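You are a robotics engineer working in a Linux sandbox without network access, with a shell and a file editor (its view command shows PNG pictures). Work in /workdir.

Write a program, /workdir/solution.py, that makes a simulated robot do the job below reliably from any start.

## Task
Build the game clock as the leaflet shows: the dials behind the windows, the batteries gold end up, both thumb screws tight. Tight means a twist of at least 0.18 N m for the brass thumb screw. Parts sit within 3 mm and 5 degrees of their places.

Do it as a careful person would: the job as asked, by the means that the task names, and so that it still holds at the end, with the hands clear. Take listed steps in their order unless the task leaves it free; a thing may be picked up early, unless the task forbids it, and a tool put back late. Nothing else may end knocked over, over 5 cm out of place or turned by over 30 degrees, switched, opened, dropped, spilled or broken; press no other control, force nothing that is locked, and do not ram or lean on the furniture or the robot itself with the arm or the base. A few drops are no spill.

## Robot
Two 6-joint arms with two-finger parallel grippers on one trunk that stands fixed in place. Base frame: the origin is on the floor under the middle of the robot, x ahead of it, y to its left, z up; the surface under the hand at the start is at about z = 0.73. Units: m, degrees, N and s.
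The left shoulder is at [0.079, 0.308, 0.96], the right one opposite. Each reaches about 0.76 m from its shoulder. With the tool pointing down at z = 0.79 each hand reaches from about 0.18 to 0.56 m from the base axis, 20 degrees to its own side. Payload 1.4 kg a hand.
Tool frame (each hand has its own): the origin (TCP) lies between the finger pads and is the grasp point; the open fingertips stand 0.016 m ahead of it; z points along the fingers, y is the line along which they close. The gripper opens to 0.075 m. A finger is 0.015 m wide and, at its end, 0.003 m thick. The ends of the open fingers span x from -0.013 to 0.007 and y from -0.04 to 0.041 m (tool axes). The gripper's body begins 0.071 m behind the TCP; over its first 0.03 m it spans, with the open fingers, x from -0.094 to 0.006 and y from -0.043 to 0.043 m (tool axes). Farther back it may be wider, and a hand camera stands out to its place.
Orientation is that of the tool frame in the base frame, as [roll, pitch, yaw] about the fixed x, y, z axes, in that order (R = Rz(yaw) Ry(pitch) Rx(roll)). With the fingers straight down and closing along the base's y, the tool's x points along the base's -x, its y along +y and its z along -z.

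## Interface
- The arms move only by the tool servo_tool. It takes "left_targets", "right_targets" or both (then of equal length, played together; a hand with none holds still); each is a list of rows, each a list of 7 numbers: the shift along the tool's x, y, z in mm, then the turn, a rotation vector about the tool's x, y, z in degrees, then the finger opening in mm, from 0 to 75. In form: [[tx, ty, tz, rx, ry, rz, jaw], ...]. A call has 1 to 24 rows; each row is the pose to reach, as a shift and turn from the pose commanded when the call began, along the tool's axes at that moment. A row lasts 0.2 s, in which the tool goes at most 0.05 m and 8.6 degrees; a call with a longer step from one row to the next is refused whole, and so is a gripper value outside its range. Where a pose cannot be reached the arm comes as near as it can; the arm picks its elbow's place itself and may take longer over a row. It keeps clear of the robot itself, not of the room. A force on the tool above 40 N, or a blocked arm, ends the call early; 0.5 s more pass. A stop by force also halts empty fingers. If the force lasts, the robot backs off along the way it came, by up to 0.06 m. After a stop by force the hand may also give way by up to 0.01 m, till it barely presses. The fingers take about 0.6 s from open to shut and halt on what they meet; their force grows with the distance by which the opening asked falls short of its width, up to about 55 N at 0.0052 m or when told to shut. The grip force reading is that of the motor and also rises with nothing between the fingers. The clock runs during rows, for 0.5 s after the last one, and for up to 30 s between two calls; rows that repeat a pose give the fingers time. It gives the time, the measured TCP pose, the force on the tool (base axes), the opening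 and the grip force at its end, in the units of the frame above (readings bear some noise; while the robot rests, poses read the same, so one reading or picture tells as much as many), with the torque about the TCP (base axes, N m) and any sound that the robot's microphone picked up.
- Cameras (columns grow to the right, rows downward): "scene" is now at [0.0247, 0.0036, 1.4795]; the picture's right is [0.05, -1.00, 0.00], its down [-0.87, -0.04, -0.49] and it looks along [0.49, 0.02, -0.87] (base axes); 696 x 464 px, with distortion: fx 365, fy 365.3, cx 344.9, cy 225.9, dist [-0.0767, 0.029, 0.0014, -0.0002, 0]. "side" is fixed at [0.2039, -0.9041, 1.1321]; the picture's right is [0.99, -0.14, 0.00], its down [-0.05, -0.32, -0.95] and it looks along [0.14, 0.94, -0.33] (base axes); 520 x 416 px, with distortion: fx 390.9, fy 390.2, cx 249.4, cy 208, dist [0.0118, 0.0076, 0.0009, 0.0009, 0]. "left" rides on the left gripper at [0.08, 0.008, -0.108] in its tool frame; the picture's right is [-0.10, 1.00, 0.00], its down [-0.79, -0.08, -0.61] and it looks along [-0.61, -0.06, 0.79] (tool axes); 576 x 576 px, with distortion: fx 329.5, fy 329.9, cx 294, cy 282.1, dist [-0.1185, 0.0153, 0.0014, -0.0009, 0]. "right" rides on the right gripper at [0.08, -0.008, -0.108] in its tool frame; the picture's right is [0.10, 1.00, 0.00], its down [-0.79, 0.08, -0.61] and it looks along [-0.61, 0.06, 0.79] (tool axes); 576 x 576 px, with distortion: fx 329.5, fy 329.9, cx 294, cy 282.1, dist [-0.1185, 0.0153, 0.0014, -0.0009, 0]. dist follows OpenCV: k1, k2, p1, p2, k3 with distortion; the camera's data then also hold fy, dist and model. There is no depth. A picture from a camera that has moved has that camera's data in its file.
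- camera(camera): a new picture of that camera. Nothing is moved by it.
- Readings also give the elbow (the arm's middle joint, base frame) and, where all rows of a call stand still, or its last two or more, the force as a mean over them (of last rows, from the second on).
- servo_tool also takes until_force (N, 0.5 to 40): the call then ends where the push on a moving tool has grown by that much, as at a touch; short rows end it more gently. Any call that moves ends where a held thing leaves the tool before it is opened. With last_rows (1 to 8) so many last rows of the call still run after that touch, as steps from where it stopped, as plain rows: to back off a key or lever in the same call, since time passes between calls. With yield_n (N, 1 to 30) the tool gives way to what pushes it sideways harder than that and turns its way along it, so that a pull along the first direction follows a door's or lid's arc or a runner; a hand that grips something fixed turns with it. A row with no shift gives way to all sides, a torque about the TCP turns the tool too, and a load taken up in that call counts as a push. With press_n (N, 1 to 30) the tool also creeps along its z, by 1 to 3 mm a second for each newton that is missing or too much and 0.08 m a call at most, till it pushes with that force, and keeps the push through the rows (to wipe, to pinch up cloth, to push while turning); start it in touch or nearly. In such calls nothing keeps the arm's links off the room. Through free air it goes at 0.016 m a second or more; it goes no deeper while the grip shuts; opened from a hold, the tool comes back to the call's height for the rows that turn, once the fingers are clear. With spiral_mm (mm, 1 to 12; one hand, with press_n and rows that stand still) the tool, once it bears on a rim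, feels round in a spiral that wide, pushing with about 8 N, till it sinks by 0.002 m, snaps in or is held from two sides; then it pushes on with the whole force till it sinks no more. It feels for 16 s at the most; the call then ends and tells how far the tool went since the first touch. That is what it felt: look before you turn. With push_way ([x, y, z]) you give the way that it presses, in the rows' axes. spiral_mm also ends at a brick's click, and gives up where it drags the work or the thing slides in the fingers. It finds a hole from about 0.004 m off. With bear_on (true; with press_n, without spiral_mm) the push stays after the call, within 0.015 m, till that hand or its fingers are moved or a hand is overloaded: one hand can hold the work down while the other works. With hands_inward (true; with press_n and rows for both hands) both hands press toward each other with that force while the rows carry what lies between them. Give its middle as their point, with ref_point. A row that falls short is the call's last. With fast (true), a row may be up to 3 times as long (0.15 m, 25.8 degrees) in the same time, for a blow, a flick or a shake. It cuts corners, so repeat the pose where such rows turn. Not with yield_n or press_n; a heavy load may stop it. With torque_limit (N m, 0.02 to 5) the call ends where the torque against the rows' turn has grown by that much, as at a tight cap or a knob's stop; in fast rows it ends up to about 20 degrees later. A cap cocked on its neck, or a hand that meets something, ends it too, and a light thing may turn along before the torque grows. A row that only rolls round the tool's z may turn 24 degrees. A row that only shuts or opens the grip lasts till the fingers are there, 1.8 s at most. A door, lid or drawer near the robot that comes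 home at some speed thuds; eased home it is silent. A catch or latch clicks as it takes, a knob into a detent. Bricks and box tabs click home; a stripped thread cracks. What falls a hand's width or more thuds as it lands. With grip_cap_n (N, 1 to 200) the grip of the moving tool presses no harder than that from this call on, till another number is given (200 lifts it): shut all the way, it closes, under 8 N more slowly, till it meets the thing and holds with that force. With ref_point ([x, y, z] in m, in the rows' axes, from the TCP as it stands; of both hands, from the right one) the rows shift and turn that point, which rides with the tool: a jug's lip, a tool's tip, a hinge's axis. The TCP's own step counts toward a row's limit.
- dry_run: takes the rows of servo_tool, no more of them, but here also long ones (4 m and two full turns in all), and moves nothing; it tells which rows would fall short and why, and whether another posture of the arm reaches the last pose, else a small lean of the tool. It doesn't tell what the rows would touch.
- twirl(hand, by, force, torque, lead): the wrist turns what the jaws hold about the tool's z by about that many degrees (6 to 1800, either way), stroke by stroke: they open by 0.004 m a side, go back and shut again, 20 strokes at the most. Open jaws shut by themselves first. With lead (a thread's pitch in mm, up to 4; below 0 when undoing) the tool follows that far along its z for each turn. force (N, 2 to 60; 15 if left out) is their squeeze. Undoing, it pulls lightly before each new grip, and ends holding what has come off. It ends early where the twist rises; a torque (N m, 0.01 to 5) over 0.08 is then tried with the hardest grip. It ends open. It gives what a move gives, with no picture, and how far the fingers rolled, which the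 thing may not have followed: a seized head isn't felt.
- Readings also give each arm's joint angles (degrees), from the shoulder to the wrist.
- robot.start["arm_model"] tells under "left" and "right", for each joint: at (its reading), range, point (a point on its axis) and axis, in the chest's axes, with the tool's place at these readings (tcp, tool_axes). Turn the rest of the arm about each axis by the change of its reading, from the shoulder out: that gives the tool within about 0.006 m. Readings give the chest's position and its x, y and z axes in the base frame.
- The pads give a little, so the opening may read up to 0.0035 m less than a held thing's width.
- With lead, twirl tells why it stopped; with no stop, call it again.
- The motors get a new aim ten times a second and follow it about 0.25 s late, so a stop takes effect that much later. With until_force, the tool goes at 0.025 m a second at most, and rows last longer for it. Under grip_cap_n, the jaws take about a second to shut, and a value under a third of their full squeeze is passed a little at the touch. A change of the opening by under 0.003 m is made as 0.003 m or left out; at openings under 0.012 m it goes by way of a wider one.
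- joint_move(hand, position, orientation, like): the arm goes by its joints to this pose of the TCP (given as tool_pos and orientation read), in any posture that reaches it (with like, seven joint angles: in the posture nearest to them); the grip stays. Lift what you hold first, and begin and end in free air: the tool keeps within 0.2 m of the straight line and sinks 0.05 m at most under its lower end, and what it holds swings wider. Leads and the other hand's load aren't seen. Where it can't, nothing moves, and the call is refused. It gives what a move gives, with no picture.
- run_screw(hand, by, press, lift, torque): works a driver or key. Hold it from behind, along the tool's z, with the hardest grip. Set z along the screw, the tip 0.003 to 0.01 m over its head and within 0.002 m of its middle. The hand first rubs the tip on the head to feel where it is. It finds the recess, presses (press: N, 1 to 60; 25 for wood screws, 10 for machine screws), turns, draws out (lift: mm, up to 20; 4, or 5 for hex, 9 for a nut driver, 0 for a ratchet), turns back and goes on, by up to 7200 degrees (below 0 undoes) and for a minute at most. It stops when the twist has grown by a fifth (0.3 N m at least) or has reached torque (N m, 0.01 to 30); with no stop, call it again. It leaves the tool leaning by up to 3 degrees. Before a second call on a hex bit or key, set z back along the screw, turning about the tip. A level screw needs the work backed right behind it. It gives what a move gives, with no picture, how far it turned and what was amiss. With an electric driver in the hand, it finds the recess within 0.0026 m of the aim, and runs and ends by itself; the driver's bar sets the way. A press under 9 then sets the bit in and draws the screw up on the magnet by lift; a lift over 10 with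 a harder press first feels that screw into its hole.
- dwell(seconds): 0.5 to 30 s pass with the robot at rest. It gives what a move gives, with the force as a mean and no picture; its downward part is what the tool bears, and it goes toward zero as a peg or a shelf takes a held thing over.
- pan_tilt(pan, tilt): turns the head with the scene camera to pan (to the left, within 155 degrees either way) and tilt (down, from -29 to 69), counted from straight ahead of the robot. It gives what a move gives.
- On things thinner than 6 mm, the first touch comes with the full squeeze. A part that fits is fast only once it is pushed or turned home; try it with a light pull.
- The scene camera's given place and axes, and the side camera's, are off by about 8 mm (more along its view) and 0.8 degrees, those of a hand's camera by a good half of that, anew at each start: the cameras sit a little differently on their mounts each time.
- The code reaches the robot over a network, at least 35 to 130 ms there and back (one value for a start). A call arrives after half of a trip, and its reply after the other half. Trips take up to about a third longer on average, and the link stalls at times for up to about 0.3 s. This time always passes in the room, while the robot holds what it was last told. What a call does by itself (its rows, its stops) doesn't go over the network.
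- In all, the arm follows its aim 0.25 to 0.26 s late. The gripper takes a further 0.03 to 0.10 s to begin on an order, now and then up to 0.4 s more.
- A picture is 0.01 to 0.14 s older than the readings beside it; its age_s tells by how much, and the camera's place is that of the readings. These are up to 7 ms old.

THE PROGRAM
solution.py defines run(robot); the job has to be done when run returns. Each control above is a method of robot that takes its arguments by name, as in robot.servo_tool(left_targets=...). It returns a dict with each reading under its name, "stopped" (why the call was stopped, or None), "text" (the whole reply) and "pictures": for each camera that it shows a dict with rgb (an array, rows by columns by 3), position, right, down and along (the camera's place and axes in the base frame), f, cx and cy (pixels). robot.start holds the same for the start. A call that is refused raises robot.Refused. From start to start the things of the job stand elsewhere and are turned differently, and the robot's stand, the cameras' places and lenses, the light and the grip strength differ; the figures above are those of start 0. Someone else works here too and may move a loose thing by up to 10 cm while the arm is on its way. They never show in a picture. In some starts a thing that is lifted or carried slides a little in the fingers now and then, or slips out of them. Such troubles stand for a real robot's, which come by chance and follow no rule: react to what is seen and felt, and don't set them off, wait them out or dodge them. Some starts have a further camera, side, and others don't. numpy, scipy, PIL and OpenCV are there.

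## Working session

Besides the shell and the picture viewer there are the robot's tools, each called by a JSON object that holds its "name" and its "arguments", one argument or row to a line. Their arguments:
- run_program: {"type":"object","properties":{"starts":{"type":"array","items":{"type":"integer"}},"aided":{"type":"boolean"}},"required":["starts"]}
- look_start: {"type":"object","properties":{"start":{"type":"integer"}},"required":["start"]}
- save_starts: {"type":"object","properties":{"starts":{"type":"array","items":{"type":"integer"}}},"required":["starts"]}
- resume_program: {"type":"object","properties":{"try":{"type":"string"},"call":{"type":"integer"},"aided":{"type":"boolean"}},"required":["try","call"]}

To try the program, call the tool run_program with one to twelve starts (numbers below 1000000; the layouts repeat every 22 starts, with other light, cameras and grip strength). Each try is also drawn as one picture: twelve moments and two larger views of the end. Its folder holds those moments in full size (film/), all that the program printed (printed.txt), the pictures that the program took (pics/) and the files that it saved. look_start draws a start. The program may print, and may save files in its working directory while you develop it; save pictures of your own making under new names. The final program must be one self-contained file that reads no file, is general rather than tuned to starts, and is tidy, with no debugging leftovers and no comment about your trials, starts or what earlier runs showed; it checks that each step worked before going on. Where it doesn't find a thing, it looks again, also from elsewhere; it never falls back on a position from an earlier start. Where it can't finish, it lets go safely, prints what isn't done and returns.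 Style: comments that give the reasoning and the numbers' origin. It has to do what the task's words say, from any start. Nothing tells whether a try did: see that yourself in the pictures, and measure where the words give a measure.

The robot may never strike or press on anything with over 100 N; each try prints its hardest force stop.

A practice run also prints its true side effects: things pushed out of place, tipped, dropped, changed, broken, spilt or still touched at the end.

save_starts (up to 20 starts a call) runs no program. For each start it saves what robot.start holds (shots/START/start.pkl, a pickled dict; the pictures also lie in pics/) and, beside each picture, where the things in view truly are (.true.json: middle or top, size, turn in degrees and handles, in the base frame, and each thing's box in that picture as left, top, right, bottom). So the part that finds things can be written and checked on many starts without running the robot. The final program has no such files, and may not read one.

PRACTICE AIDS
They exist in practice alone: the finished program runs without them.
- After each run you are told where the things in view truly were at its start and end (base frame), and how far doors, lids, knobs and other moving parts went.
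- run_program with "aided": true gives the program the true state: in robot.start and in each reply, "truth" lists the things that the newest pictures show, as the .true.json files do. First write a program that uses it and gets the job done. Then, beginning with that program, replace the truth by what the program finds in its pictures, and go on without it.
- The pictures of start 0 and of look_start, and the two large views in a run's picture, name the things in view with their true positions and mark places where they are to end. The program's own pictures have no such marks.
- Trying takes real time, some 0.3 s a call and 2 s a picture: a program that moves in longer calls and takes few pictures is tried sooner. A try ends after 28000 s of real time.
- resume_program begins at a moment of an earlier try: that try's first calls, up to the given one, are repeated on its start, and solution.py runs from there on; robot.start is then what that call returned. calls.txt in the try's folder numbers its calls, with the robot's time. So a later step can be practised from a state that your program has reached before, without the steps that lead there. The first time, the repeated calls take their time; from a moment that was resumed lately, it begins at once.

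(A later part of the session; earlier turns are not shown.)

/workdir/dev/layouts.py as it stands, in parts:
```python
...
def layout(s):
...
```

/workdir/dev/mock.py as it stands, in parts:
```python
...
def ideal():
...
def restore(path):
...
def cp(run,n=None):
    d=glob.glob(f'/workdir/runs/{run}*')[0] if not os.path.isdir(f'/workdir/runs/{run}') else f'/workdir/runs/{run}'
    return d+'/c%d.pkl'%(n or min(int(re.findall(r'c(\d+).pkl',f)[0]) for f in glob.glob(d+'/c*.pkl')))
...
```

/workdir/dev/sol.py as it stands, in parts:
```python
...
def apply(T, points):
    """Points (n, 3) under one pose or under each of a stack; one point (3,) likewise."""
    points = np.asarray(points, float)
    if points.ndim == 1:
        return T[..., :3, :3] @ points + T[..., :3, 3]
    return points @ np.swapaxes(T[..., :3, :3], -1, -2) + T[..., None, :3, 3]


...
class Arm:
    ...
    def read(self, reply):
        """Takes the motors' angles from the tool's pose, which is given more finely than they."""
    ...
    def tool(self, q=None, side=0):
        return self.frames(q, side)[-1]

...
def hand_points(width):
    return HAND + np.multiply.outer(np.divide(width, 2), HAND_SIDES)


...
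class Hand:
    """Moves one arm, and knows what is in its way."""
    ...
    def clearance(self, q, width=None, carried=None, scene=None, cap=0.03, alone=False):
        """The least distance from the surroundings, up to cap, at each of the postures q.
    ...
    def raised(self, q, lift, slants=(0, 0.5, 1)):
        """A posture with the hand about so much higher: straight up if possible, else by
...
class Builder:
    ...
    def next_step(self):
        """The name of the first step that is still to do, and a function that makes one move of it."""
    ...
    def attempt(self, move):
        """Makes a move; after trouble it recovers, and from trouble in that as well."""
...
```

View /workdir/v/a.png

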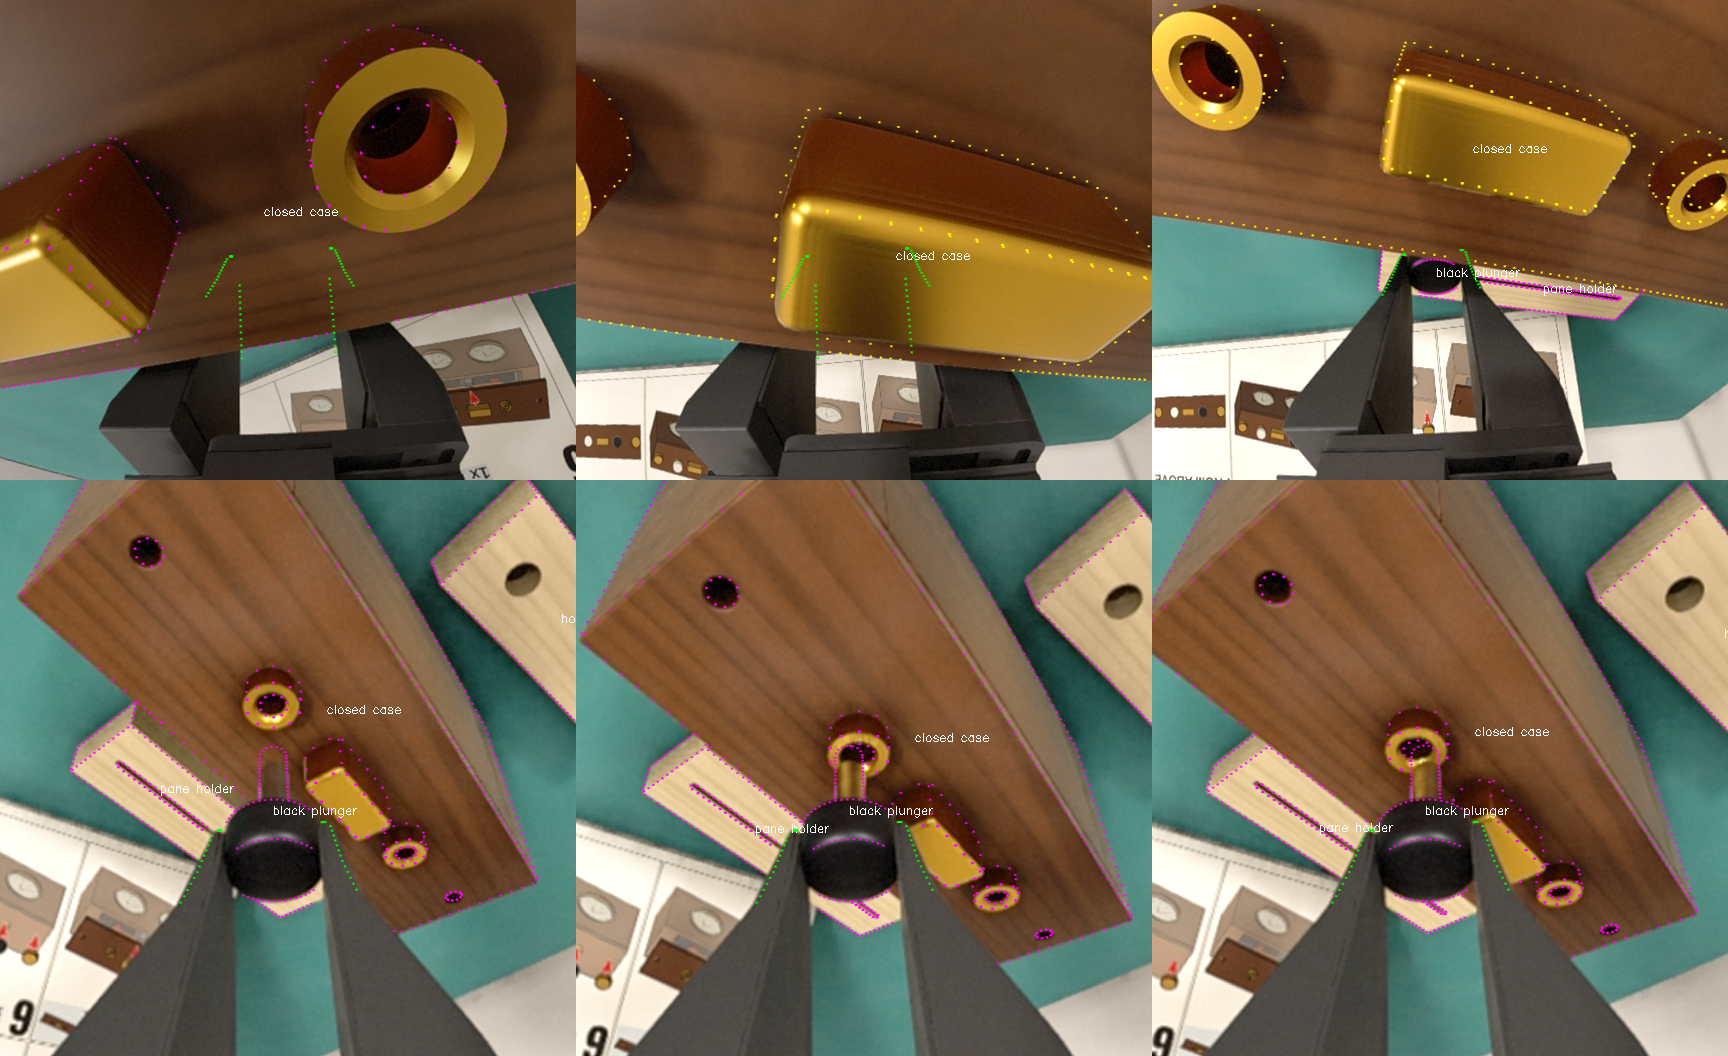

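```bash
cd /workdir; cat src/50_world.py
```

```text
# ---------------------------------------------------------------------------------- world

class Thing:
    """A part or a holder. Its pose counts from its parent: the base, an arm's tool or a thing."""

    def __init__(self, kind, slot, local):
        self.kind, self.shape, self.slots = kind, SHAPES[kind], slice(slot, slot + 6)
        self.local, self.parent = local, None
        self.belief = 0  # grows with each sighting, falls when it is missed in plain view
        self.facing = 0  # evidence that it is not turned end for end
        self.seen = -1  # the number of the last picture that showed it
        self.hidden = False  # the last picture could not tell
        self.play = None  # how it may have slid in the fingers or stuck above its seat (covariance)
        self.failures = []  # poses of the tool in which it could not be gripped
        self.speed, self.track = np.zeros(3), None  # if it rolls; and when and where it showed

    def pose(self):
        if self.parent is None:
            return self.local
        return (self.parent.tool() if isinstance(self.parent, Arm) else self.parent.pose()) @ self.local

    def ahead(self, seconds):
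        return shifted(self.pose(), self.speed * seconds)

    def time_it(self, time):
        """Finds its speed from two sightings. A round part on its side may wander on for minutes."""
        T = self.pose()
        if self.parent or self.kind not in ROUND or abs(T[2, 2]) > 0.15:
            self.speed, self.track = np.zeros(3), None
        elif self.track is None or time > self.track[0] + 30 or T[:3, 2] @ self.track[1][:3, 2] < 0.9:
            self.track = time, T
        elif time > self.track[0] + 4:
            way = (self.middle() - apply(self.track[1], self.shape.middle)) * (1, 1, 0)
            self.speed, self.track = way / (time - self.track[0]) * (norm(way) > 5 * MM), (time, T)

    def place(self, parent, T):
        self.parent, self.local, self.play = parent, np.eye(4), None
        self.speed = self.speed * (parent is None)
        self.local = inv(self.pose()) @ T

    def root(self):
        """The arm that carries it, by itself or on something else; None if it stands."""
        return self.parent.root() if isinstance(self.parent, Thing) else self.parent

    def middle(self):
        return apply(self.pose(), self.shape.middle)


class Fit:
    """A shape fitted to a picture, with its pose in the camera; see View.align and View.check."""

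    def __init__(self, *results):
        self.motion, self.matrix, self.vector, self.support, self.marks = results[:5]
        self.agree, self.spill, self.share = results[5:]
        self.pose, self.score, self.end_on = None, None, False


# Scores of fits run up to 1: one that needs no second thought, one that will do for a new
# thing, and one that will do for a thing where it was expected.
SURE, FRESH, GOOD = 0.8, 0.72, 0.62
UNIQUE = ("case", "closed case", "top", "pane holder")
MOVED = 0.13  # someone may move a thing by 10 cm; a first guess at it is good to 3 cm


class World:
    """All that is known: a Kalman filter over the arms' errors and the things' poses."""
    ROOM = 40  # things, with some to spare for false ones

    def __init__(self, start):
        self.arms = [Arm("left", 0, start), Arm("right", 36, start)]
        self.things, self.pictures, self.time = [], 0, start["time_s"]
        self.case = None  # the one that is built on, once that is settled
        self.sought = set(SHAPES) - {"closed case"}  # the kinds that may lie on the table
        self.astray = set()  # the kinds that are missed, and may have fallen anywhere
        self.excused = []  # things that were just missed in a picture, but then found in their place
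        self.P = block_diag(*[arm.prior()[1] for arm in self.arms], np.zeros((6 * self.ROOM,) * 2))
        self.ground, self.rng = Ground(self.arms), np.random.default_rng(0)

    # -- the filter

    def sway(self, owner, camera=False):
        """The motion of a tool, a camera or a thing, in base axes, for each error."""
        M = np.zeros((6, len(self.P)))
        if isinstance(owner, Arm):
            M[:, owner.slots] = owner.sway(camera)
        elif owner is not None:
            M = self.sway(owner.parent)
            M[:, owner.slots] += adjoint(owner.pose())
        return M

    def update(self, H, matrix, vector, noise=0):
        """Takes in information (matrix, vector) on the motion H @ errors, plus some noise."""
        PH = self.P @ H.T
        gain = PH @ np.linalg.inv(np.eye(len(H)) + matrix @ (H @ PH + noise))
        change = gain @ vector
        self.P -= gain @ matrix @ PH.T
        self.P = (self.P + self.P.T) / 2
        for arm in self.arms:
            arm.errors += change[arm.slots].reshape(6, 6)
        for thing in self.things:
            thing.local = thing.local @ nudge(change[thing.slots])

    def moved(self, arm, travel):
        """Forgets an arm's drift after so much joint travel; it holds for about 30 degrees."""
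        keep = np.exp(-travel / (30 * DEG))
        drift = np.arange(18, 24) + arm.slots.start
        arm.errors[3] *= keep
        self.P[drift] *= keep
        self.P[:, drift] *= keep
        self.P[drift, drift] += (1 - keep ** 2) * Arm.DOUBT[18:24] ** 2

    def tick(self, time):
        """Lets things roll on, for half a minute after they last showed."""
        for thing in self.children(None):
            if thing.speed.any() and self.time < thing.track[0] + 30:
                thing.local = thing.ahead(time - self.time)
                self.unsettle(thing, spread((1, 1, 0), (0, 0, 1)) * (time - self.time))
        self.time = time

    def doubt(self, thing, covariance, frame=None):
        """A covariance of motions in this frame, or about a thing's middle, in the thing's axes."""
        A = adjoint(inv(thing.pose()) @ (pose(p=thing.middle()) if frame is None else frame))
        return A @ covariance @ A.T

    def unsettle(self, thing, covariance, frame=None):
        self.P[thing.slots, thing.slots] += self.doubt(thing, covariance, frame)

    def attach(self, thing, parent):
        """Gives a thing a new parent where it is, and carries the errors over."""
        T = thing.pose()
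        H = adjoint(inv(T)) @ (self.sway(thing) - self.sway(parent))
        self.P[thing.slots] = H @ self.P
        self.P[:, thing.slots] = self.P @ H.T
        thing.place(parent, T)

    def reset(self, thing, T, covariance, parent=None, frame=None):
        """Starts a thing's estimate anew at pose T."""
        thing.place(parent, T)
        self.P[thing.slots] = self.P[:, thing.slots] = 0
        self.unsettle(thing, covariance, frame)

    def add(self, kind, T, covariance, parent=None):
        used = {thing.slots.start for thing in self.things}
        thing = Thing(kind, min(set(range(72, len(self.P), 6)) - used), T)
        self.things.append(thing)
        self.reset(thing, T, covariance, parent)
        return thing

    def forget(self, thing):
        for child in self.children(thing):
            self.forget(child)
        self.things.remove(thing)

    def children(self, parent):
        return [thing for thing in self.things if thing.parent is parent]

    def named(self, *kinds):
        return sorted((t for t in self.things if t.kind in kinds), key=lambda t: -t.belief)

    def obstacles(self, *without):
        """(shape, pose) of everything that is not in a hand."""
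        return [(t.shape, t.pose()) for t in self.things if t.root() not in without + tuple(self.arms)
                and t not in without and t.parent not in without]

    # -- pictures

    def scene(self, arm, *without):
        """What can hide something from an arm's camera, in that camera's axes."""
        back = inv(arm.camera())
        return [(t.shape, back @ t.pose()) for t in self.things
                if t.kind != "pane" and t not in without and (t.parent or t) not in without]

    def other_arm(self, arm):
        """The pixels that the other arm covers in this arm's picture."""
        other = next(a for a in self.arms if a is not arm)
        frames = other.frames()
        centres, radii = arm_spheres(frames)
        seen = apply(inv(arm.camera()), np.vstack([apply(frames[-1], hand_points(other.width)), centres]))
        mask, pixels = np.zeros(arm.lens.size[::-1], np.uint8), arm.lens.project(seen)
        sizes = (np.r_[HAND_RADII, radii] + 3 * MM) * arm.lens.f[0] / np.maximum(seen[:, 2], 0.02)
        for pixel, size in zip(pixels[seen[:, 2] > 0.02], sizes[seen[:, 2] > 0.02]):
            cv2.circle(mask, pixel.round().astype(int).tolist(), int(size) + 1, 1, -1)
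        return mask > 0

    def gauge(self, arm, view):
        """Finds the camera's place on its mount from the fingertips, when table is behind them."""
        T = inv(arm.eye())
        if sum(abs(width - arm.width) < 0.02 for width in arm.gauged) >= 2 or self.children(arm):
            return
        pixels = arm.lens.project(apply(T, arm.finger_marks(T)[0]))
        behind = lookup(view.colours, pixels[:, None] + grid((-20, 0, 20), (-25, -10)))
        if np.mean(behind == COLOURS.index("table")) < 0.65 or \
                np.mean(np.isin(behind, (COLOURS.index("table"), COLOURS.index("dark")))) < 0.97:
            return
        H = adjoint(inv(arm.tool())) @ (self.sway(arm) - self.sway(arm, True))
        found = view.align(arm.finger_marks, T, H @ self.P @ H.T + spread(0.05, 0.02), self.rng)
        if found and found[3] > 0.8:
            # Blur makes the thin tips look thicker, so their distance is not taken from this.
            along = np.r_[0.03 * unit(FINGER[0, 0] * Z - arm.eye()[:3, 3]), 0, 0, 0]
            self.update(H, *found[1:3], np.outer(along, along))
            arm.gauged.append(arm.width)

    def trial(self, arm, view, shape, T, prior, others, certain=False, riders=()):
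        """Fits a shape near pose T (base frame) to a picture. None if the picture can't tell.

        Unless it is certain what the thing is, more of its colour beside it speaks against it.
        If it is certain, a close view of a corner is as good as a far view of most of it.
        riders: the things that sit in it, which hide some of it wherever it is.
        """
        def beside(at):
            return others + [(t.shape, at @ t.local) for t in riders if t.kind != "pane"]

        T = inv(arm.camera()) @ T
        found = view.align(lambda at: view.marks(shape, at, beside(at)), T, prior, self.rng)
        if found is None:
            return None
        fit = Fit(*found, *view.check(shape, T @ nudge(found[0]), beside(T @ nudge(found[0]))))
        fit.pose = T @ nudge(fit.motion)
        if (rim := shape.end_rim(inv(fit.pose)[:3, 3])) is not None:
            # A rim by itself tells in which direction it lies (to 0.7 px), and no more.
            way = rim - inv(fit.pose)[:3, 3]
            H = adjoint(inv(pose(swing(Z, way), rim)))[:2] * arm.lens.f[0] / (0.7 * norm(way))
            fit.matrix, fit.vector, fit.end_on = H.T @ H, H.T @ H @ fit.motion, True
        fit.share = max(fit.share, min(fit.marks / 200, 0.7) * (certain and shape.radius > 0.1))
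        fit.score = fit.support - 2 * max(fit.spill - 0.02, 0) * (not certain) - max(0.55 - fit.agree, 0)
        fit.score -= max(fit.motion @ np.linalg.solve(prior, fit.motion) - 20, 0) / 40
        here, there = self.stems(arm, view, shape, arm.camera() @ fit.pose)
        fit.dev = here, there  # DEV
        fit.score += 0.15 * here - 0.4 * max(there - here, 0)
        return fit

    def stems(self, arm, view, shape, T):
        """How plainly a lying part's stem shows where it should, and on the head's other side."""
        if not level_stem(shape, T):
            return 0, 0
        return [view.stem(shape, inv(arm.camera()) @ way) for way in (T, end_for_end(shape, T))]

    def relation(self, arm, thing):
        """The motion of a thing against an arm's camera, in its own axes, for each error."""
        return adjoint(inv(thing.pose())) @ (self.sway(thing) - self.sway(arm, True))

    def sight(self, arm, view, thing, extra=0):
        H = self.relation(arm, thing)
        certain = thing.parent is not None or thing is self.case or thing.belief > 2
        fit = self.trial(arm, view, thing.shape, thing.pose(), H @ self.P @ H.T + spread(0.05, 0.02) + extra,
                         self.scene(arm, thing), certain, self.children(thing))
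        self.note(arm, view, thing.kind, fit, "old")  # DEV
        return fit

    def second_sight(self, arm, view, thing):
        """Seeks a thing that fits badly farther off, as far as its play goes."""
        fit = self.sight(arm, view, thing)
        if fit and fit.score <= SURE and thing.play is not None:
            wider = self.sight(arm, view, thing, thing.play)
            if not (wider and wider.share > 0.3 and wider.score > max(fit.score + 0.1, GOOD)):
                wider = thing.parent is arm and fit.score < GOOD and self.swung(arm, view, thing, fit.score + 0.2)
            if wider:
                self.P[thing.slots, thing.slots] += thing.play
                return wider
        return fit

    def swung(self, arm, view, thing, least):
        """Finds a thing that has swung round between the pads, if it fits at least so well.

        Brass mirrors the wood and never fits well there, so it is the stem that has to show.
        """
        local, stemmed = thing.local, thing.shape in STEMMED
        best = max(least, 0.5 if stemmed else FRESH), None, local
        for angle in np.array([18, -18, 36, -36, 54, -54, 72, -72]) * DEG:
            thing.local = pose(about(Y, angle), PAD * Z) @ pose(p=-PAD * Z) @ local
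            fit = self.sight(arm, view, thing, thing.play)
            if fit and fit.share > 0.5 and fit.score > best[0] and not fit.end_on and (
                    not stemmed or view.stem(thing.shape, fit.pose) > 0.3):
                best = fit.score, fit, thing.local
        thing.local = best[2]
        return best[1]

    def accept(self, arm, thing, fit):
        """Takes in a fit's edges, unless they contradict what has been learnt since it began."""
        H, now = self.relation(arm, thing), gap(thing.pose(), arm.camera() @ fit.pose)
        vector = fit.vector + fit.matrix @ (now - fit.motion)
        prior = H @ self.P @ H.T + spread(0.05, 0.02)
        motion = np.linalg.solve(fit.matrix + np.linalg.inv(prior), vector)
        if motion @ np.linalg.solve(prior, motion) + (motion - now) @ fit.matrix @ (motion - now) > 40:
            return False
        # All edges of a thing may be off alike, by half a pixel; that tells on a small, far one.
        way, radius = thing.middle() - arm.camera()[:3, 3], thing.shape.radius
        bias = 0.5 * norm(way) / arm.lens.f[0] * np.r_[1, 1, norm(way) / radius, [1 / radius] * 3]
        noise = self.doubt(thing, np.diag(bias ** 2), pose(swing(Z, way), thing.middle()))
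        self.update(H, fit.matrix, vector, noise * (thing.parent is None))
        thing.seen, thing.belief = self.pictures, min(thing.belief + 1, 4)
        return True

    def turn_over(self, arm, view, case):
        """The case fits its outline either way round; its windows and wells tell which is right."""
        others = self.scene(arm, case)
        for sign, turned in ((1, np.eye(4)), (-1, HALF_TURN)):
            T = inv(arm.camera()) @ case.pose() @ turned
            points, across, step, plain = view.marks(case.shape, T, others)
            x, y, z = points.T / MM
            # The windows' rims, and the wells and the edge of the block that they are in.
            own = (y < -36.5) | (np.abs(z - 74) < 0.5) & (y > 5) & (y < 28) & (np.abs(x) > 12)
            if own.any():
                pixels, normals, _ = view.slopes(T, points[own], across[own])
                strength = view.crossings(pixels, normals, step[own], plain[own], 1.5)[1].max(1)
                case.facing += sign * np.sum(strength - 0.25) / 20
        if case.facing < 0:
            case.facing *= -1
            self.flip(case)

    def slacks(self, kind, T, view, blob):
        """The doubts about a new thing's pose, each with its handicap. It lies flat on the
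        table, or else it leans or stands on another thing that it touches."""
        tilt = 2 if kind == "screw" else 0.3 if kind in ROUND else 0.1
        yield 0, spread((30, 30, 0.15 + tilt / 5), (tilt, tilt, 10))
        points = apply(T, SHAPES[kind].body)
        beside = lookup(view.labels, blob[::len(blob) // 300 + 1, None] + grid((-4, 4), (-4, 4)))
        if kind in PINCHES and kind != "case" and (np.mean(beside == COLOURS.index("pine")) > 0.03 or any(
                t.shape.distance(apply(inv(t.pose()), points)).min() < 3 * MM
                for t in self.children(None) if t.kind != kind and t.shape.radius > 0.04)):
            yield 0.12, spread((30, 30, 6), (12, 12, 10))

    def unexplained(self, arm, view, margin=3):
        """A picture's labels without the things that are known to be there."""
        labels = view.labels.copy()
        for thing in self.things:
            if thing.kind != "pane" and (thing.seen == self.pictures or thing.root() or thing.hidden):
                labels[view.outline(thing.shape, inv(arm.camera()) @ thing.pose(), margin)] = UNSEEN
        return labels

    def blobs(self, arm, labels, colour, level=0.03):
        """The pixels of each patch of a colour that has a part's size at this level above the table."""
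        mask = cv2.morphologyEx((labels == COLOURS.index(colour)).astype(np.uint8), cv2.MORPH_OPEN, np.ones((2, 2)))
        count, blobs, boxes, _ = cv2.connectedComponentsWithStats(mask)
        for i in 1 + np.argsort(-boxes[1:count, 4])[:10]:
            left, top, width, height, area = boxes[i]
            window = np.s_[max(top - 6, 0):top + height + 6, max(left - 6, 0):left + width + 6]
            inside = (blobs[window] == i).astype(np.uint8)
            rim = labels[window][cv2.dilate(inside, np.ones((11, 11))) > cv2.dilate(inside, np.ones((5, 5)))]
            # Pictures of the parts on the leaflet have white all round; a tab has its movement.
            ground = np.isin(rim, [COLOURS.index(c) for c in ("table", "dark")[:1 + (colour == "red")]])
            blob = np.argwhere(inside)[:, ::-1] + (window[1].start, window[0].start)
            way = arm.camera()[:3, :3] @ arm.lens.rays(blob.mean(0))[0]
            depth = (TABLE + level - arm.camera()[2, 3]) / min(way[2], -1e-3)
            size = area * (depth / arm.lens.f[0] / MM) ** 2
            if area >= 14 and ground.mean() > 0.12 and depth * norm(way) < 0.75 and \
                    SIZES[colour][0] < size < SIZES[colour][1]:
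                yield blob

    def discover(self, arm, view, colour, doubtful):
        """Tries the kinds that this colour stands for on each blob that nothing explains.

        doubtful: the fits of known things that were only fair; a new guess has to beat them.
        """
        kinds = [kind for kind in SIGNS[colour] if kind in self.sought]
        labels = self.unexplained(arm, view)
        for blob in self.blobs(arm, labels, colour) if kinds else ():
            if np.mean(lookup(labels, blob) == UNSEEN) > 0.5:
                continue
            # The usual way of lying comes first, unless another fits clearly better.
            guesses = sorted(((score * (0.85 if n else 1), T, kind, n)
                              for kind in kinds for n, rest in enumerate(RESTING[kind])
                              for score, T in view.guess(kind, rest, colour, blob, labels, arm.camera(), self.rng)),
                             key=lambda guess: -guess[0])
            best = None
            for score, T, kind, lie in guesses[:4]:
                if score < max(0.3 * len(blob), 0.7 * guesses[0][0]):
                    break
                shape = SHAPES[kind]
                if np.diff(self.stems(arm, view, shape, T)) > 0.5:
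                    T = end_for_end(shape, T)
                rivals = [t for t in self.children(None) if t.seen < self.pictures and t.kind in SIGNS[colour]
                          and norm(t.middle() - apply(T, shape.middle)) <
                          (MOVED * (t.kind == kind) if t is self.case else 0.025 + 0.3 * shape.radius)]
                riders = self.children(self.case) if self.case in rivals else []
                if riders and T[:3, 0] @ self.case.pose()[:3, 0] < 0:
                    T = T @ HALF_TURN
                for handicap, slack in self.slacks(kind, T, view, blob):
                    fit = self.trial(arm, view, shape, T, self.pinned(arm, shape, T, slack),
                                     self.scene(arm, *rivals), riders=riders)
                    self.note(arm, view, kind, fit, f"new{lie} {handicap}")  # DEV
                    if fit and fit.share > (0.75 if colour == "pine" else 0.4) and \
                            not self.collides(shape, arm.camera() @ fit.pose):
                        fit.score -= handicap + 0.08 * (lie > 0) + 0.3 * max(0.9 - fit.share, 0)
                        fit.score -= 0.2 * (fit.end_on and bool(rivals))
                        if best is None or fit.score > best[0].score:
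                            best = fit, kind, T, slack, rivals
            if best and best[0].score > max([FRESH] + [doubtful[t].score + 0.05 for t in best[4] if t in doubtful]):
                thing = self.admit(arm, *best)
                labels[view.outline(thing.shape, inv(arm.camera()) @ thing.pose(), 3)] = UNSEEN

    def discover_stray(self, arm, view, kind, doubtful):
        """Seeks a fallen part in any pose, on or against anything: wherever its colours show
        in the picture, but not in a drawing of all that is known.

        A part that may not be in its seat is left out of the drawing; then the better fit wins.
        """
        shape, camera = SHAPES[kind], arm.camera()
        unsure = next((t for t in doubtful if t.kind == kind and t.parent is self.case and t.belief <= 2
                       and t.seen < self.pictures and not t.hidden), None)
        scene = self.scene(arm, unsure)
        ticks = [np.arange(1, n, 3) for n in arm.lens.size[::-1]]
        rays = arm.lens.rays(grid(*ticks)[:, ::-1])
        depth, drawn, _ = cast(scene, rays)
        depth = np.minimum(depth, (camera[2, 3] - TABLE) / np.maximum(-rays @ camera[2, :3], 1e-3))
        depth, drawn = (a.reshape(len(ticks[0]), -1).repeat(3, 0).repeat(3, 1) for a in (depth, drawn))
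        own = np.flatnonzero(AGREE[np.unique(shape.tint)].max(0) > 0.5)
        labels = np.where((drawn > 0) & ~np.isin(view.labels, [*own, UNSEEN]), np.uint8(0), view.labels)
        for label in own:
            expected = (AGREE[drawn, label] > 0.5) | ~AGREE.any(1)[drawn]
            labels[(labels == label) & (cv2.dilate(expected.astype(np.uint8), np.ones((9, 9))) > 0)] = UNSEEN
        colour, slack = next(c for c in SIGNS if kind in SIGNS[c]), spread(4, 12)
        for blob in list(self.blobs(arm, labels, colour, 0.07))[:3]:
            fits = []
            poses = camera @ view.tumble(kind, colour, blob, labels, depth, self.rng)
            for T in poses[self.ground.at(self.ground.inside, apply(poses, shape.middle)) >= 0]:
                fit = self.trial(arm, view, shape, T, self.pinned(arm, shape, T, slack), scene)
                self.note(arm, view, kind, fit, "stray")  # DEV
                rivals = [unsure] if unsure and norm(unsure.middle() - apply(T, shape.middle)) < 0.03 else []
                if fit and fit.share > 0.6 and not fit.end_on and not self.collides(shape, camera @ fit.pose) and \
                        fit.score > max([FRESH] + [doubtful[t].score + 0.1 for t in rivals]):
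                    fits.append((fit, kind, T, slack, rivals))
            if fits:
                self.admit(arm, *max(fits, key=lambda found: found[0].score))
                return

    def pinned(self, arm, shape, T, slack):
        """The doubt about a guess, in its own axes: its blob fixes it across the line of sight."""
        middle, slots = apply(T, shape.middle), np.s_[arm.slots, arm.slots]
        A, H = adjoint(inv(T) @ pose(p=middle)), adjoint(inv(T)) @ arm.sway(True)
        sideways = adjoint(inv(pose(swing(Z, middle - arm.camera()[:3, 3]), middle)) @ T)[:2]
        sideways /= 2 * MM + 0.04 * shape.radius
        return np.linalg.inv(np.linalg.inv(A @ slack @ A.T + H @ self.P[slots] @ H.T) + sideways.T @ sideways)

    def collides(self, shape, T):
        inner = apply(T, shape.skin - shape.normal * 3 * MM)
        return any(np.mean(t.shape.distance(apply(inv(t.pose()), inner)) < 0) > 0.15
                   for t in self.things if t.seen == self.pictures)

    def admit(self, arm, fit, kind, T, slack, rivals):
        """Takes in a new sighting. If that kind is missed near by, it is the same thing, moved."""
        gone = [t for t in self.children(None) if t.seen < self.pictures and t.kind == kind and
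                (kind in UNIQUE or not t.hidden) and norm(t.middle() - apply(T, SHAPES[kind].middle)) < MOVED]
        thing = next((t for t in rivals + gone if t.kind == kind), None)
        if thing is None:
            if len(self.things) > self.ROOM - 3:
                self.forget(min(self.children(None), key=lambda t: t.belief))
            thing = self.add(kind, T, slack)
            if kind == "pane holder" and "pane" in self.sought:
                # The pane stands 15 mm deep in the slot, which leaves it a little play.
                self.add("pane", shifted(T, 5 * MM * Z), spread((0.6, 0.6, 0.1), (0.8, 0.8, 0.2)), thing)
        else:
            backward = T[:3, 0] @ thing.pose()[:3, 0] < 0
            self.reset(thing, T, slack)
        self.accept(arm, thing, fit)
        if thing in rivals + gone and backward and kind in UNIQUE:
            self.flip(thing)
        for rival in rivals:
            if rival is not thing:
                self.forget(rival)
        return thing

    def flip(self, thing):
        """Turns a thing's estimate end for end."""
        A = adjoint(HALF_TURN)
        thing.local = thing.local @ HALF_TURN
        self.P[thing.slots] = A @ self.P[thing.slots]
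        self.P[:, thing.slots] = self.P[:, thing.slots] @ A.T

    def digest(self, arm, picture):
        """Takes in a picture of an arm's camera, made where the arm now stands."""
        self.pictures += 1
        view = View(picture, arm.lens)
        self.gauge(arm, view)
        view.hide(arm.mask(arm.width, 3 if arm.gauged else 18) | self.other_arm(arm))
        if self.case and not self.case.root():
            # The work on the case pushes it about.
            self.case.play = self.doubt(self.case, spread((6, 6, 0), (0, 0, 3)))
        # What shows whole and plainly fixes the camera first; the rest is then sought closely.
        doubtful = {}
        for first in (True, False):
            for thing in sorted(self.things, key=lambda t: (t.kind == "pane", -t.shape.radius)):
                if thing.seen < self.pictures and (first or thing in doubtful):
                    fit = self.sight(arm, view, thing) if first else self.second_sight(arm, view, thing)
                    thing.hidden = fit is None or fit.share < 0.5
                    if fit:
                        # The case is not left in doubt, as the parts in it are sought from it.
                        plain = fit.share > (0.75 if first else 0.15) and fit.score > SURE
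                        plain |= not first and thing is self.case and fit.share > 0.4 and fit.score > GOOD
                        if not (plain and self.accept(arm, thing, fit)):
                            doubtful[thing] = fit
        for colour in SIGNS:
            self.discover(arm, view, colour, doubtful)
        for kind in sorted(self.astray):
            self.discover_stray(arm, view, kind, doubtful)
        for thing, fit in doubtful.items():
            if thing in self.things and thing.seen < self.pictures:
                if fit.share > 0.4 and fit.score > GOOD:
                    self.accept(arm, thing, fit)
                elif fit.share > 0.6 and fit.agree < 0.2 and fit.support < 0.65 and thing not in self.excused and (
                        not isinstance(thing.parent, Thing) or thing.parent.seen == self.pictures):
                    thing.belief = max(thing.belief - 2, 0)
        for thing in self.named("case"):
            if thing.seen == self.pictures and not self.children(thing):
                self.turn_over(arm, view, thing)
        for thing in self.children(None):
            if thing.belief <= 0 and thing is not self.case:
                self.forget(thing)
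            elif thing.seen == self.pictures:
                thing.time_it(self.time)
        self.ground.record(self.unexplained(arm, view, 5), arm.lens, arm.camera(),
                           [t for t in self.children(None) if t.seen == self.pictures])
        return view

    def note(self, *a):  # DEV
        pass  # DEV
```

```bash
cd /workdir; python - <<'E'
import glob,re
for f in sorted(glob.glob('runs/03[5-9]*/log.txt')+glob.glob('runs/04*/log.txt')):
    L=open(f).read().split('== ');out=[]
    for i,b in enumerate(L):
        if 'does not go in' in b:
            n=len(re.findall(r'peck \d+',b));nx=L[i+1] if i+1<len(L) else ''
            out.append((b.split('|')[0].strip(),n,'->',nx.split('|')[0].strip()[:12],len(re.findall(r'peck \d+',nx)),'Trouble' in nx))
    for o in out: print(f.split('/')[1],*o)
E
grep -c "made out from above" runs/04[48]*/log.txt | tr '\n' ' '; cat dev/layouts.py | head -40; ls shots/19 shots/19/pics 2>/dev/null
```

```text
035_start3 the screw (part 10) 40 -> the screw (p 40 True
035_start3 the screw (part 10) 40 -> the screw (p 2 False
035_start8 the screw (part 10) 40 -> the screw (p 2 False
036_start114 the pane (part 1) 40 -> the pane (pa 40 True
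036_start114 the pane (part 1) 40 -> the pane (pa 0 True
036_start114 the pane (part 1) 40 -> the pane (pa 8 False
036_start115 the movement (part 3) 40 -> the movement 40 True
036_start115 the movement (part 3) 40 -> the movement 0 False
043_start152 the white plunger (part 9) 40 -> the white pl 40 True
043_start152 the white plunger (part 9) 40 -> end 0 False
044_start189 the pane (part 1) 40 -> the pane (pa 5 False
044_start191 the movement (part 3) 40 -> the movement 40 True
044_start191 the movement (part 3) 40 -> the movement 22 True
044_start191 the movement (part 3) 22 -> the movement 40 True
044_start191 the movement (part 3) 40 -> the movement 0 False
044_start191 the screw (part 10) 40 -> the screw (p 40 True
044_start191 the screw (part 10) 40 -> the screw (p 40 True
044_start191 the screw (part 10) 40 -> the screw (p 3 False
048_start200 the screw (part 11) 40 -> the screw (p 3 False
048_start201 the screw (part 10) 40 -> the screw (p 40 True
048_start201 the screw (part 10) 40 -> putting down 0 False
048_start203 the black plunger (part 8) 40 -> the black pl 40 True
048_start203 the black plunger (part 8) 40 -> putting down 0 False
runs/044_start181/log.txt:0 runs/044_start182/log.txt:0 runs/044_start183/log.txt:1 runs/044_start184/log.txt:0 runs/044_start185/log.txt:0 runs/044_start186/log.txt:0 runs/044_start187/log.txt:0 runs/044_start188/log.txt:0 runs/044_start189/log.txt:0 runs/044_start190/log.txt:0 runs/044_start191/log.txt:0 runs/044_start192/log.txt:1 runs/048_start193/log.txt:0 runs/048_start194/log.txt:1 runs/048_start196/log.txt:0 runs/048_start197/log.txt:0 runs/048_start198/log.txt:0 runs/048_start199/log.txt:0 runs/048_start200/log.txt:0 runs/048_start201/log.txt:2 runs/048_start202/log.txt:0 runs/048_start203/log.txt:1 runs/048_start204/log.txt:0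 runs/048_start205/log.txt:1 import json,numpy as np,pickle
SHORT={'wooden clock case':'case','clear dial pane':'pane','clock movement':'movement','blue battery':'battery','black clock plunger':'black','white clock plunger':'white','orange rocker bar':'rocker','wooden clock top':'top','brass thumb screw':'screw','small parts holder':'holder','rocker rest':'rest','pane holder':'stand'}
def layout(s):
    d={}
    for st in [s%22,s%22+22,s%22+44]:
        for c in ['scene','left','right','side']:
            try: t=json.load(open(f'/workdir/shots/{st}/pics/000_{c}.true.json'))
            except: continue
            for th in t['things']:
                if th['name'] not in SHORT: continue
                k=SHORT[th['name']]
                if not any(kk[0]==k and np.linalg.norm(np.subtract(kk[1],th['centre']))<0.01 for kk in d): d[(k,tuple(th['centre']))]=th
    return sorted([(k[0],np.array(k[1]),th['yaw'],th['tilt']) for k,th in d.items()],key=lambda t:t[0])
shots/19:
pics
start.pkl

shots/19/pics:
000_left.json
000_left.png
000_left.true.json
000_right.json
000_right.png
000_right.true.json
000_scene.json
000_scene.png
000_scene.true.json
000_side.json
000_side.png
000_side.true.json
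```

{"name": "look_start", "arguments": {
  "start": 19
}}

```text
time_s: 0.0
left_tool_pos: [0.2851, 0.4264, 1.0121]
left_orientation: [179.5, -0.4, -179.7]
left_contact_force: [0.8, -1.0, -0.6]
left_ft_torque: [-0.01, 0.01, 0.01]
left_width: 0.075
left_grip_force: 0.0
left_joint angles: [-24.8, 6.0, 0.0, 91.0, 83.2, 90.6, -24.5]
left_elbow: [0.103, 0.32, 1.2229]
right_tool_pos: [0.2779, -0.1868, 1.016]
right_orientation: [-179.6, 0.1, -179.7]
right_contact_force: [0.2, -0.2, -0.2]
right_ft_torque: [0.01, 0.02, 0.02]
right_width: 0.075
right_grip_force: 0.0
right_joint angles: [23.7, 3.4, 0.0, 92.9, 83.7, 90.4, 23.4]
right_elbow: [0.0922, -0.286, 1.2241]
chest position: [-0.0, 0.0002, 0.9601]
chest axes: [[1.0, 0.0, 0.0], [0.0, 1.0, 0.0], [0.0, 0.0, 1.0]]
pictures: runs/049_start19/pics/000_scene.png, runs/049_start19/pics/000_right.png, runs/049_start19/pics/000_left.png, runs/049_start19/pics/000_side.png
```

View /workdir/runs/049_start19/pics/000_scene.png

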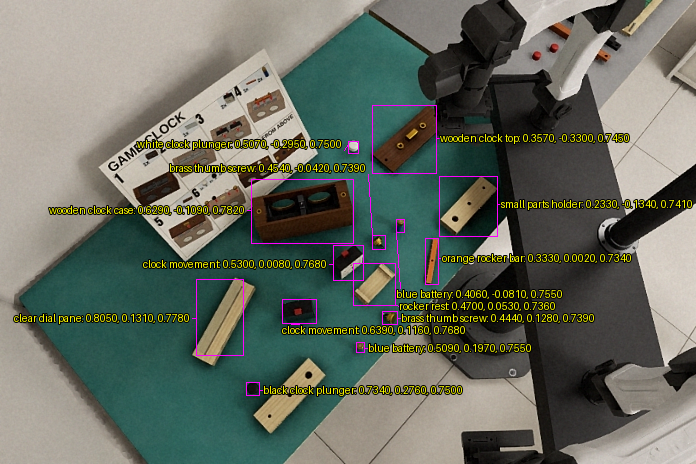

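```bash
cd /workdir/dev; python - <<'E'
from layouts import *
for k,c,y,t in layout(19): print(k,c,y,t)
print()
for s in range(22):
    for k,c,y,t in layout(s):
        if k=='stand':
            o=[]
            for b in (.3,-.3):
                d=c[:2]-(.06,b);a=np.degrees(np.arctan2(d[1],d[0]));o.append('r %.3f rel %4.0f'%(np.hypot(*d),(y-a+90)%180-90))
            print(s,c,y,o)
E
ls /workdir/runs | grep -E "start(19|41|63|85|107|129|151|173)$"
```

```text
battery [0.509 0.197 0.755] -87.0 0
battery [ 0.406 -0.081  0.755] 92.0 0
black [0.734 0.276 0.75 ] -86.0 0
case [ 0.629 -0.109  0.782] 11.0 0
holder [ 0.233 -0.134  0.741] -135.0 0
movement [0.639 0.116 0.768] 9.0 0
movement [0.53  0.008 0.768] -142.0 0
pane [0.805 0.131 0.778] -116.0 1
rest [0.47  0.053 0.736] -135.0 0
rocker [0.333 0.002 0.734] -104.0 0
screw [0.444 0.128 0.739] 6.0 66
screw [ 0.454 -0.042  0.739] 129.0 66
top [ 0.357 -0.33   0.745] 44.0 0
white [ 0.507 -0.295  0.75 ] 159.0 0

0 [0.498 0.261 0.74 ] -110.0 ['r 0.440 rel   75', 'r 0.712 rel   18']
1 [0.536 0.236 0.74 ] -95.0 ['r 0.480 rel  -87', 'r 0.717 rel   37']
2 [0.598 0.231 0.74 ] -98.0 ['r 0.542 rel   89', 'r 0.756 rel   37']
3 [0.526 0.548 0.74 ] -84.0 ['r 0.528 rel   68', 'r 0.968 rel   35']
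4 [0.513 0.359 0.74 ] -95.0 ['r 0.457 rel   78', 'r 0.800 rel   30']
5 [0.624 0.365 0.74 ] -92.0 ['r 0.568 rel   81', 'r 0.872 rel   38']
6 [0.468 0.401 0.74 ] -86.0 ['r 0.420 rel   80', 'r 0.811 rel   34']
7 [0.601 0.165 0.74 ] -100.0 ['r 0.558 rel  -86', 'r 0.713 rel   39']
8 [0.529 0.43  0.74 ] -87.0 ['r 0.487 rel   78', 'r 0.868 rel   36']
10 [0.553 0.215 0.74 ] -86.0 ['r 0.500 rel  -76', 'r 0.713 rel   48']
12 [0.559 0.42  0.74 ] -102.0 ['r 0.513 rel   64', 'r 0.876 rel   23']
14 [0.496 0.298 0.74 ] -115.0 ['r 0.436 rel   65', 'r 0.740 rel   11']
15 [0.43  0.448 0.74 ] -71.0 ['r 0.399 rel   87', 'r 0.835 rel   45']
16 [0.588 0.442 0.74 ] -94.0 ['r 0.547 rel   71', 'r 0.911 rel   31']
18 [0.539 0.206 0.74 ] -80.0 ['r 0.488 rel  -69', 'r 0.697 rel   53']
20 [0.582 0.313 0.74 ] -61.0 ['r 0.522 rel  -62', 'r 0.805 rel   69']
033_start19
049_start19
```

```bash
cd /workdir/dev; cat > t5.py <<'E'
from mock import *
ideal()
r0=Hand.route
def route(s,a,b,c):
    r=r0(s,a,b,c)
    if r is None:
        print('NO ROUTE',c is not None,s.clearance(np.array([a,b]),carried=c),s.arm.tool(np.array([a,b]))[:,:3,3])
        for q in(a,b): print([np.round(s.clearance(s.raised(q,l)[None],carried=c)[0]*1000,1) for l in(.04,.09,.14,.2)],s.clearance(s.raised(q,.14,[1])[None],carried=c))
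    return r
Hand.route=route
b=restore(cp('048_start205',454))
for i in range(2): b.attempt(b.next_step()[1])
E
python t5.py; cat ../src/65_looking.py
```

```text
black plunger left cost 12.5 None tilt 50/50 skew 0 t 852.9
NO ROUTE False [0.03 0.01] [[0.23 0.38 0.85]
 [0.27 0.49 0.86]]
[np.float64(28.0), np.float64(28.0), np.float64(24.0), np.float64(-36.0)] [0.02]
[np.float64(10.0), np.float64(10.0), np.float64(10.0), np.float64(10.0)] [-0.05]
Trouble: the left arm finds no free way.
black plunger left cost 15.9 None tilt 50/50 skew 0 t 855.1
NO ROUTE False [0.03 0.01] [[0.23 0.38 0.92]
 [0.27 0.49 0.86]]
[np.float64(30.0), np.float64(30.0), np.float64(4.0), np.float64(-56.0)] [0.]
[np.float64(10.0), np.float64(10.0), np.float64(10.0), np.float64(10.0)] [-0.05]
Trouble: the left arm finds no free way.
# -------------------------------------------------------------------------------- looking

class Scout:
    """Chooses where to look from, out of a pool of postures whose camera faces downward."""

    def __init__(self, world, hands):
        self.world, self.hands, self.pool = world, hands, {}
        for hand in hands:
            # Swing, shoulder, elbow, the hand's pitch, its lean and its roll.
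            q = world.rng.uniform((-100, -25, -65, -70, -50, -112), (100, 85, 60, 30, 50, 112), (20000, 6)) * DEG
            q[:, 3] -= q[:, 1] + q[:, 2]
            T = hand.arm.tool(q)
            x, y, z = T[:, :3, 3].T
            self.pool[hand] = q[(room(q) > 10 * DEG) & (x > 0.15) & (z > TABLE + 0.06) & (z < TABLE + 0.42) &
                                (np.hypot(x - hand.arm.base[0, 3], y - hand.arm.base[1, 3]) > 0.18) &
                                ((T @ hand.arm.eye())[:, 2, 2] < -0.3)]
        ground = world.ground
        cells = ground.points.reshape(*ground.SIZE, 3)[::3, ::3]
        self.spots = cells[(ground.reach[::3, ::3] < 0.85) & (cells[..., 0] > 0.1)] + 0.015 * Z
        self.covered, self.lure = np.zeros(len(self.spots)), 1.0

    def postures(self, hand):
        """Those of the pool that keep wrist and camera off the walls."""
        ground, q = self.world.ground, self.pool[hand]
        frames = hand.arm.frames(q)
        points = np.stack([frames[3], frames[-1], frames[-1] @ hand.arm.eye()])[..., :3, 3]
        return q[ground.at(ground.room, points).min(0) > 0.08]

    def quality(self, hand, q, points, scene=None):
        """How well points show from postures: 1 from 0.3 m straight above, 0 if not at all."""
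        arm = hand.arm
        cameras = arm.tool(q) @ arm.eye()
        seen = apply(inv(cameras), points)
        shows = ~lookup(cv2.dilate(arm.mask(hand.jaw, 15).astype(np.uint8), np.ones((41, 41))) > 0,
                        arm.lens.project(seen))
        for camera, rays, clear in zip(cameras, seen, shows) if scene else ():
            rays = rays[clear]
            depth = cast([(shape, inv(camera) @ T) for shape, T in scene], rays / rays[:, 2:])[0]
            clear[clear] = depth > rays[:, 2]
        distance = norm(seen)
        steep = np.clip((cameras[:, None, 2, 3] - points[:, 2]) / distance * 1.4, 0, 1)
        return shows * steep * 0.3 / np.maximum(distance, 0.15)

    def go(self, hand, q, scores, floor, clearance=0.025):
        """Takes a hand to the best of these postures that it can get to. Returns that one."""
        order = np.argsort(-scores)[:40]
        order = order[scores[order] > 0]
        if not len(order):
            return None
        low = hand.spheres(hand.arm, q[order], hand.jaw)
        fine = (low[0][..., 2] - low[1]).min(1) > TABLE + floor
        fine &= hand.clearance(q[order], carried=hand.burden()) > clearance
        for i in order[fine][:4]:
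            if hand.route(hand.arm.q, q[i], hand.burden()):
                hand.travel(q[i])
                return q[i]
        return None

    def forget(self, point, radius):
        """Takes the table as not yet seen, above all round a point where something was lost."""
        self.covered[:] = 0
        self.lure = 0.05 + np.exp(-(norm((self.spots - point)[:, :2]) / radius) ** 2)

    def sweep(self, hand):
        """Takes the picture that shows the most of the table not yet seen. Returns its gain."""
        world, ground = self.world, self.world.ground
        beyond = (ground.at(ground.inside, self.spots) < 0) * ground.at(ground.strange, self.spots)
        # Where no table shows and no part is known, there is something to be made out.
        riddle = (ground.at(ground.apart, self.spots) < 0.01) & (ground.at(ground.inside, self.spots) > 0.02) & \
            (ground.at(ground.reach, self.spots) < 0.72)
        want = self.lure * (0.25 ** (self.covered + beyond) + 2 * riddle * 0.6 ** self.covered)
        q = world.rng.permutation(self.postures(hand))[:1000]
        # Until all is known, the hand stays well above the tallest part.
        q = q[hand.arm.tool(q)[:, 2, 3] > TABLE + 0.19]
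        effort = 1 + 0.1 * np.abs(q - hand.arm.q).max(1)
        q = q[np.argsort(-(np.minimum(self.quality(hand, q, self.spots), 1) ** 2 @ want) / effort)[:40]]
        tall = [(t.shape, t.pose()) for t in world.named("case", "closed case", "movement") if not isinstance(t.parent, Thing)]
        gains = np.minimum(self.quality(hand, q, self.spots, tall), 1) ** 2
        if self.go(hand, q, gains @ want / (1 + 0.1 * np.abs(q - hand.arm.q).max(1)), 0.16) is None:
            return 0
        hand.look()
        gain = np.minimum(self.quality(hand, hand.arm.q[None], self.spots, tall)[0], 1) ** 2
        self.covered += gain
        return gain @ want

    def inspect(self, hand, thing, distance=0.2):
        """Looks at a thing from near by, from another side than the last time if possible."""
        world, arm = self.world, hand.arm
        points = apply(thing.pose(), thing.shape.skin[::len(thing.shape.skin) // 25])
        q = self.postures(hand)
        way = (arm.tool(q) @ arm.eye())[:, :3, 3] - thing.middle()
        near = np.exp(-(np.log(norm(way) / (distance + 0.6 * thing.shape.radius)) / 0.45) ** 2)
        near *= np.clip(angle_between(way, arm.camera()[:3, 3] - thing.middle()) / (35 * DEG), 0.3, 1)
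        near *= unit(way)[:, 2].clip(0) ** 0.5
        order = np.argsort(-np.nan_to_num(near) * (self.quality(hand, q, points[::4]) > 0).mean(1) ** 3)[:40]
        others = [(t.shape, t.pose()) for t in world.things if t is not thing and t.kind != "pane"]
        share = (self.quality(hand, q[order], points, others) > 0).mean(1)
        scores = near[order] * share ** 3 * (share > 0.5) / (1 + 0.1 * np.abs(q[order] - arm.q).max(1))
        if self.go(hand, q[order], scores, 0.03) is None:
            return False
        hand.look()
        return thing.seen == world.pictures
```

```bash
cd /workdir/dev; cat > t5.py <<'E'
from mock import *
ideal()
r0=Hand.route
def route(s,a,b,c):
    r=r0(s,a,b,c)
    if r is None:
        print('NO ROUTE',c is not None,s.clearance(np.array([a,b]),carried=c),s.arm.tool(np.array([a,b]))[:,:3,3]*1000,a/DEG,b/DEG)
        for u,v in((a,b),(s.raised(a,.04),s.raised(b,.04)),(s.raised(b,.04),b)): print(np.round(s.clearance(np.linspace(u,v,20),carried=c)*1000))
        g=s.world.ground;print(np.round(g.at(g.room,np.c_[np.full(12,.27),np.linspace(.44,.55,12)])*1000),np.round(g.at(g.inside,np.c_[np.full(12,.27),np.linspace(.44,.55,12)])*1000))
        P=apply(s.arm.tool(b),hand_points(s.jaw));print(P[:,1].max(),(P[:,1]+HAND_RADII).max(),s.jaw)
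    return r
Hand.route=route
b=restore(cp('048_start205',454))
for i in range(1): b.attempt(b.next_step()[1])
E
python t5.py; grep -n -A12 "^def lookup" ../src/*.py
```

```text
black plunger left cost 12.5 None tilt 50/50 skew 0 t 852.9
NO ROUTE False [0.03 0.01] [[227.34 375.72 850.71]
 [270.7  490.91 859.5 ]] [ 25.38  19.16  31.45 -28.79  -5.86 -24.86] [ 25.07  -8.8   60.79 -85.13  42.57  47.49]
[28. 28. 23. 17. 12.  8.  5.  3.  2.  3.  5.  9.  3.  3.  3.  3.  0.  0.  0. 10.]
[28. 28. 28. 22. 15.  9.  4.  2.  1.  2.  4.  8.  3.  3.  3.  3.  0.  0.  0. 10.]
[10. 10.  0.  0.  0.  0.  0.  0.  0.  0.  0.  0.  0.  0.  0.  0.  0.  0. 10. 10.]
[ 70.  60.  50.  40.  30.  20.  10.   0. -10. -10. -10. -10.] [ 42.  40.  40.  40.  30.  20.  10.   0. -10. -10. -10. -10.]
0.5148798771116774 0.5148798771116774 0.023200000000000002
Trouble: the left arm finds no free way.
../src/40_vision.py:80:def lookup(image, pixels):
../src/40_vision.py-81-    """An image's values at pixels; its border stands for everything outside."""
../src/40_vision.py-82-    u = np.clip(pixels[..., 0] + 0.5, 0, image.shape[1] - 1).astype(int)
../src/40_vision.py-83-    v = np.clip(pixels[..., 1] + 0.5, 0, image.shape[0] - 1).astype(int)
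../src/40_vision.py-84-    return image[v, u]
../src/40_vision.py-85-
../src/40_vision.py-86-
../src/40_vision.py-87-def cast(scene, rays):
../src/40_vision.py-88-    """Casts camera rays at (shape, pose) pairs; what they miss is taken for table."""
../src/40_vision.py-89-    depth, colour, face = np.full(len(rays), 9.0), np.zeros(len(rays), int), np.zeros(len(rays), int)
../src/40_vision.py-90-    ways = unit(rays)
../src/40_vision.py-91-    for shape, T in scene:
../src/40_vision.py-92-        middle = apply(T, shape.middle)
```

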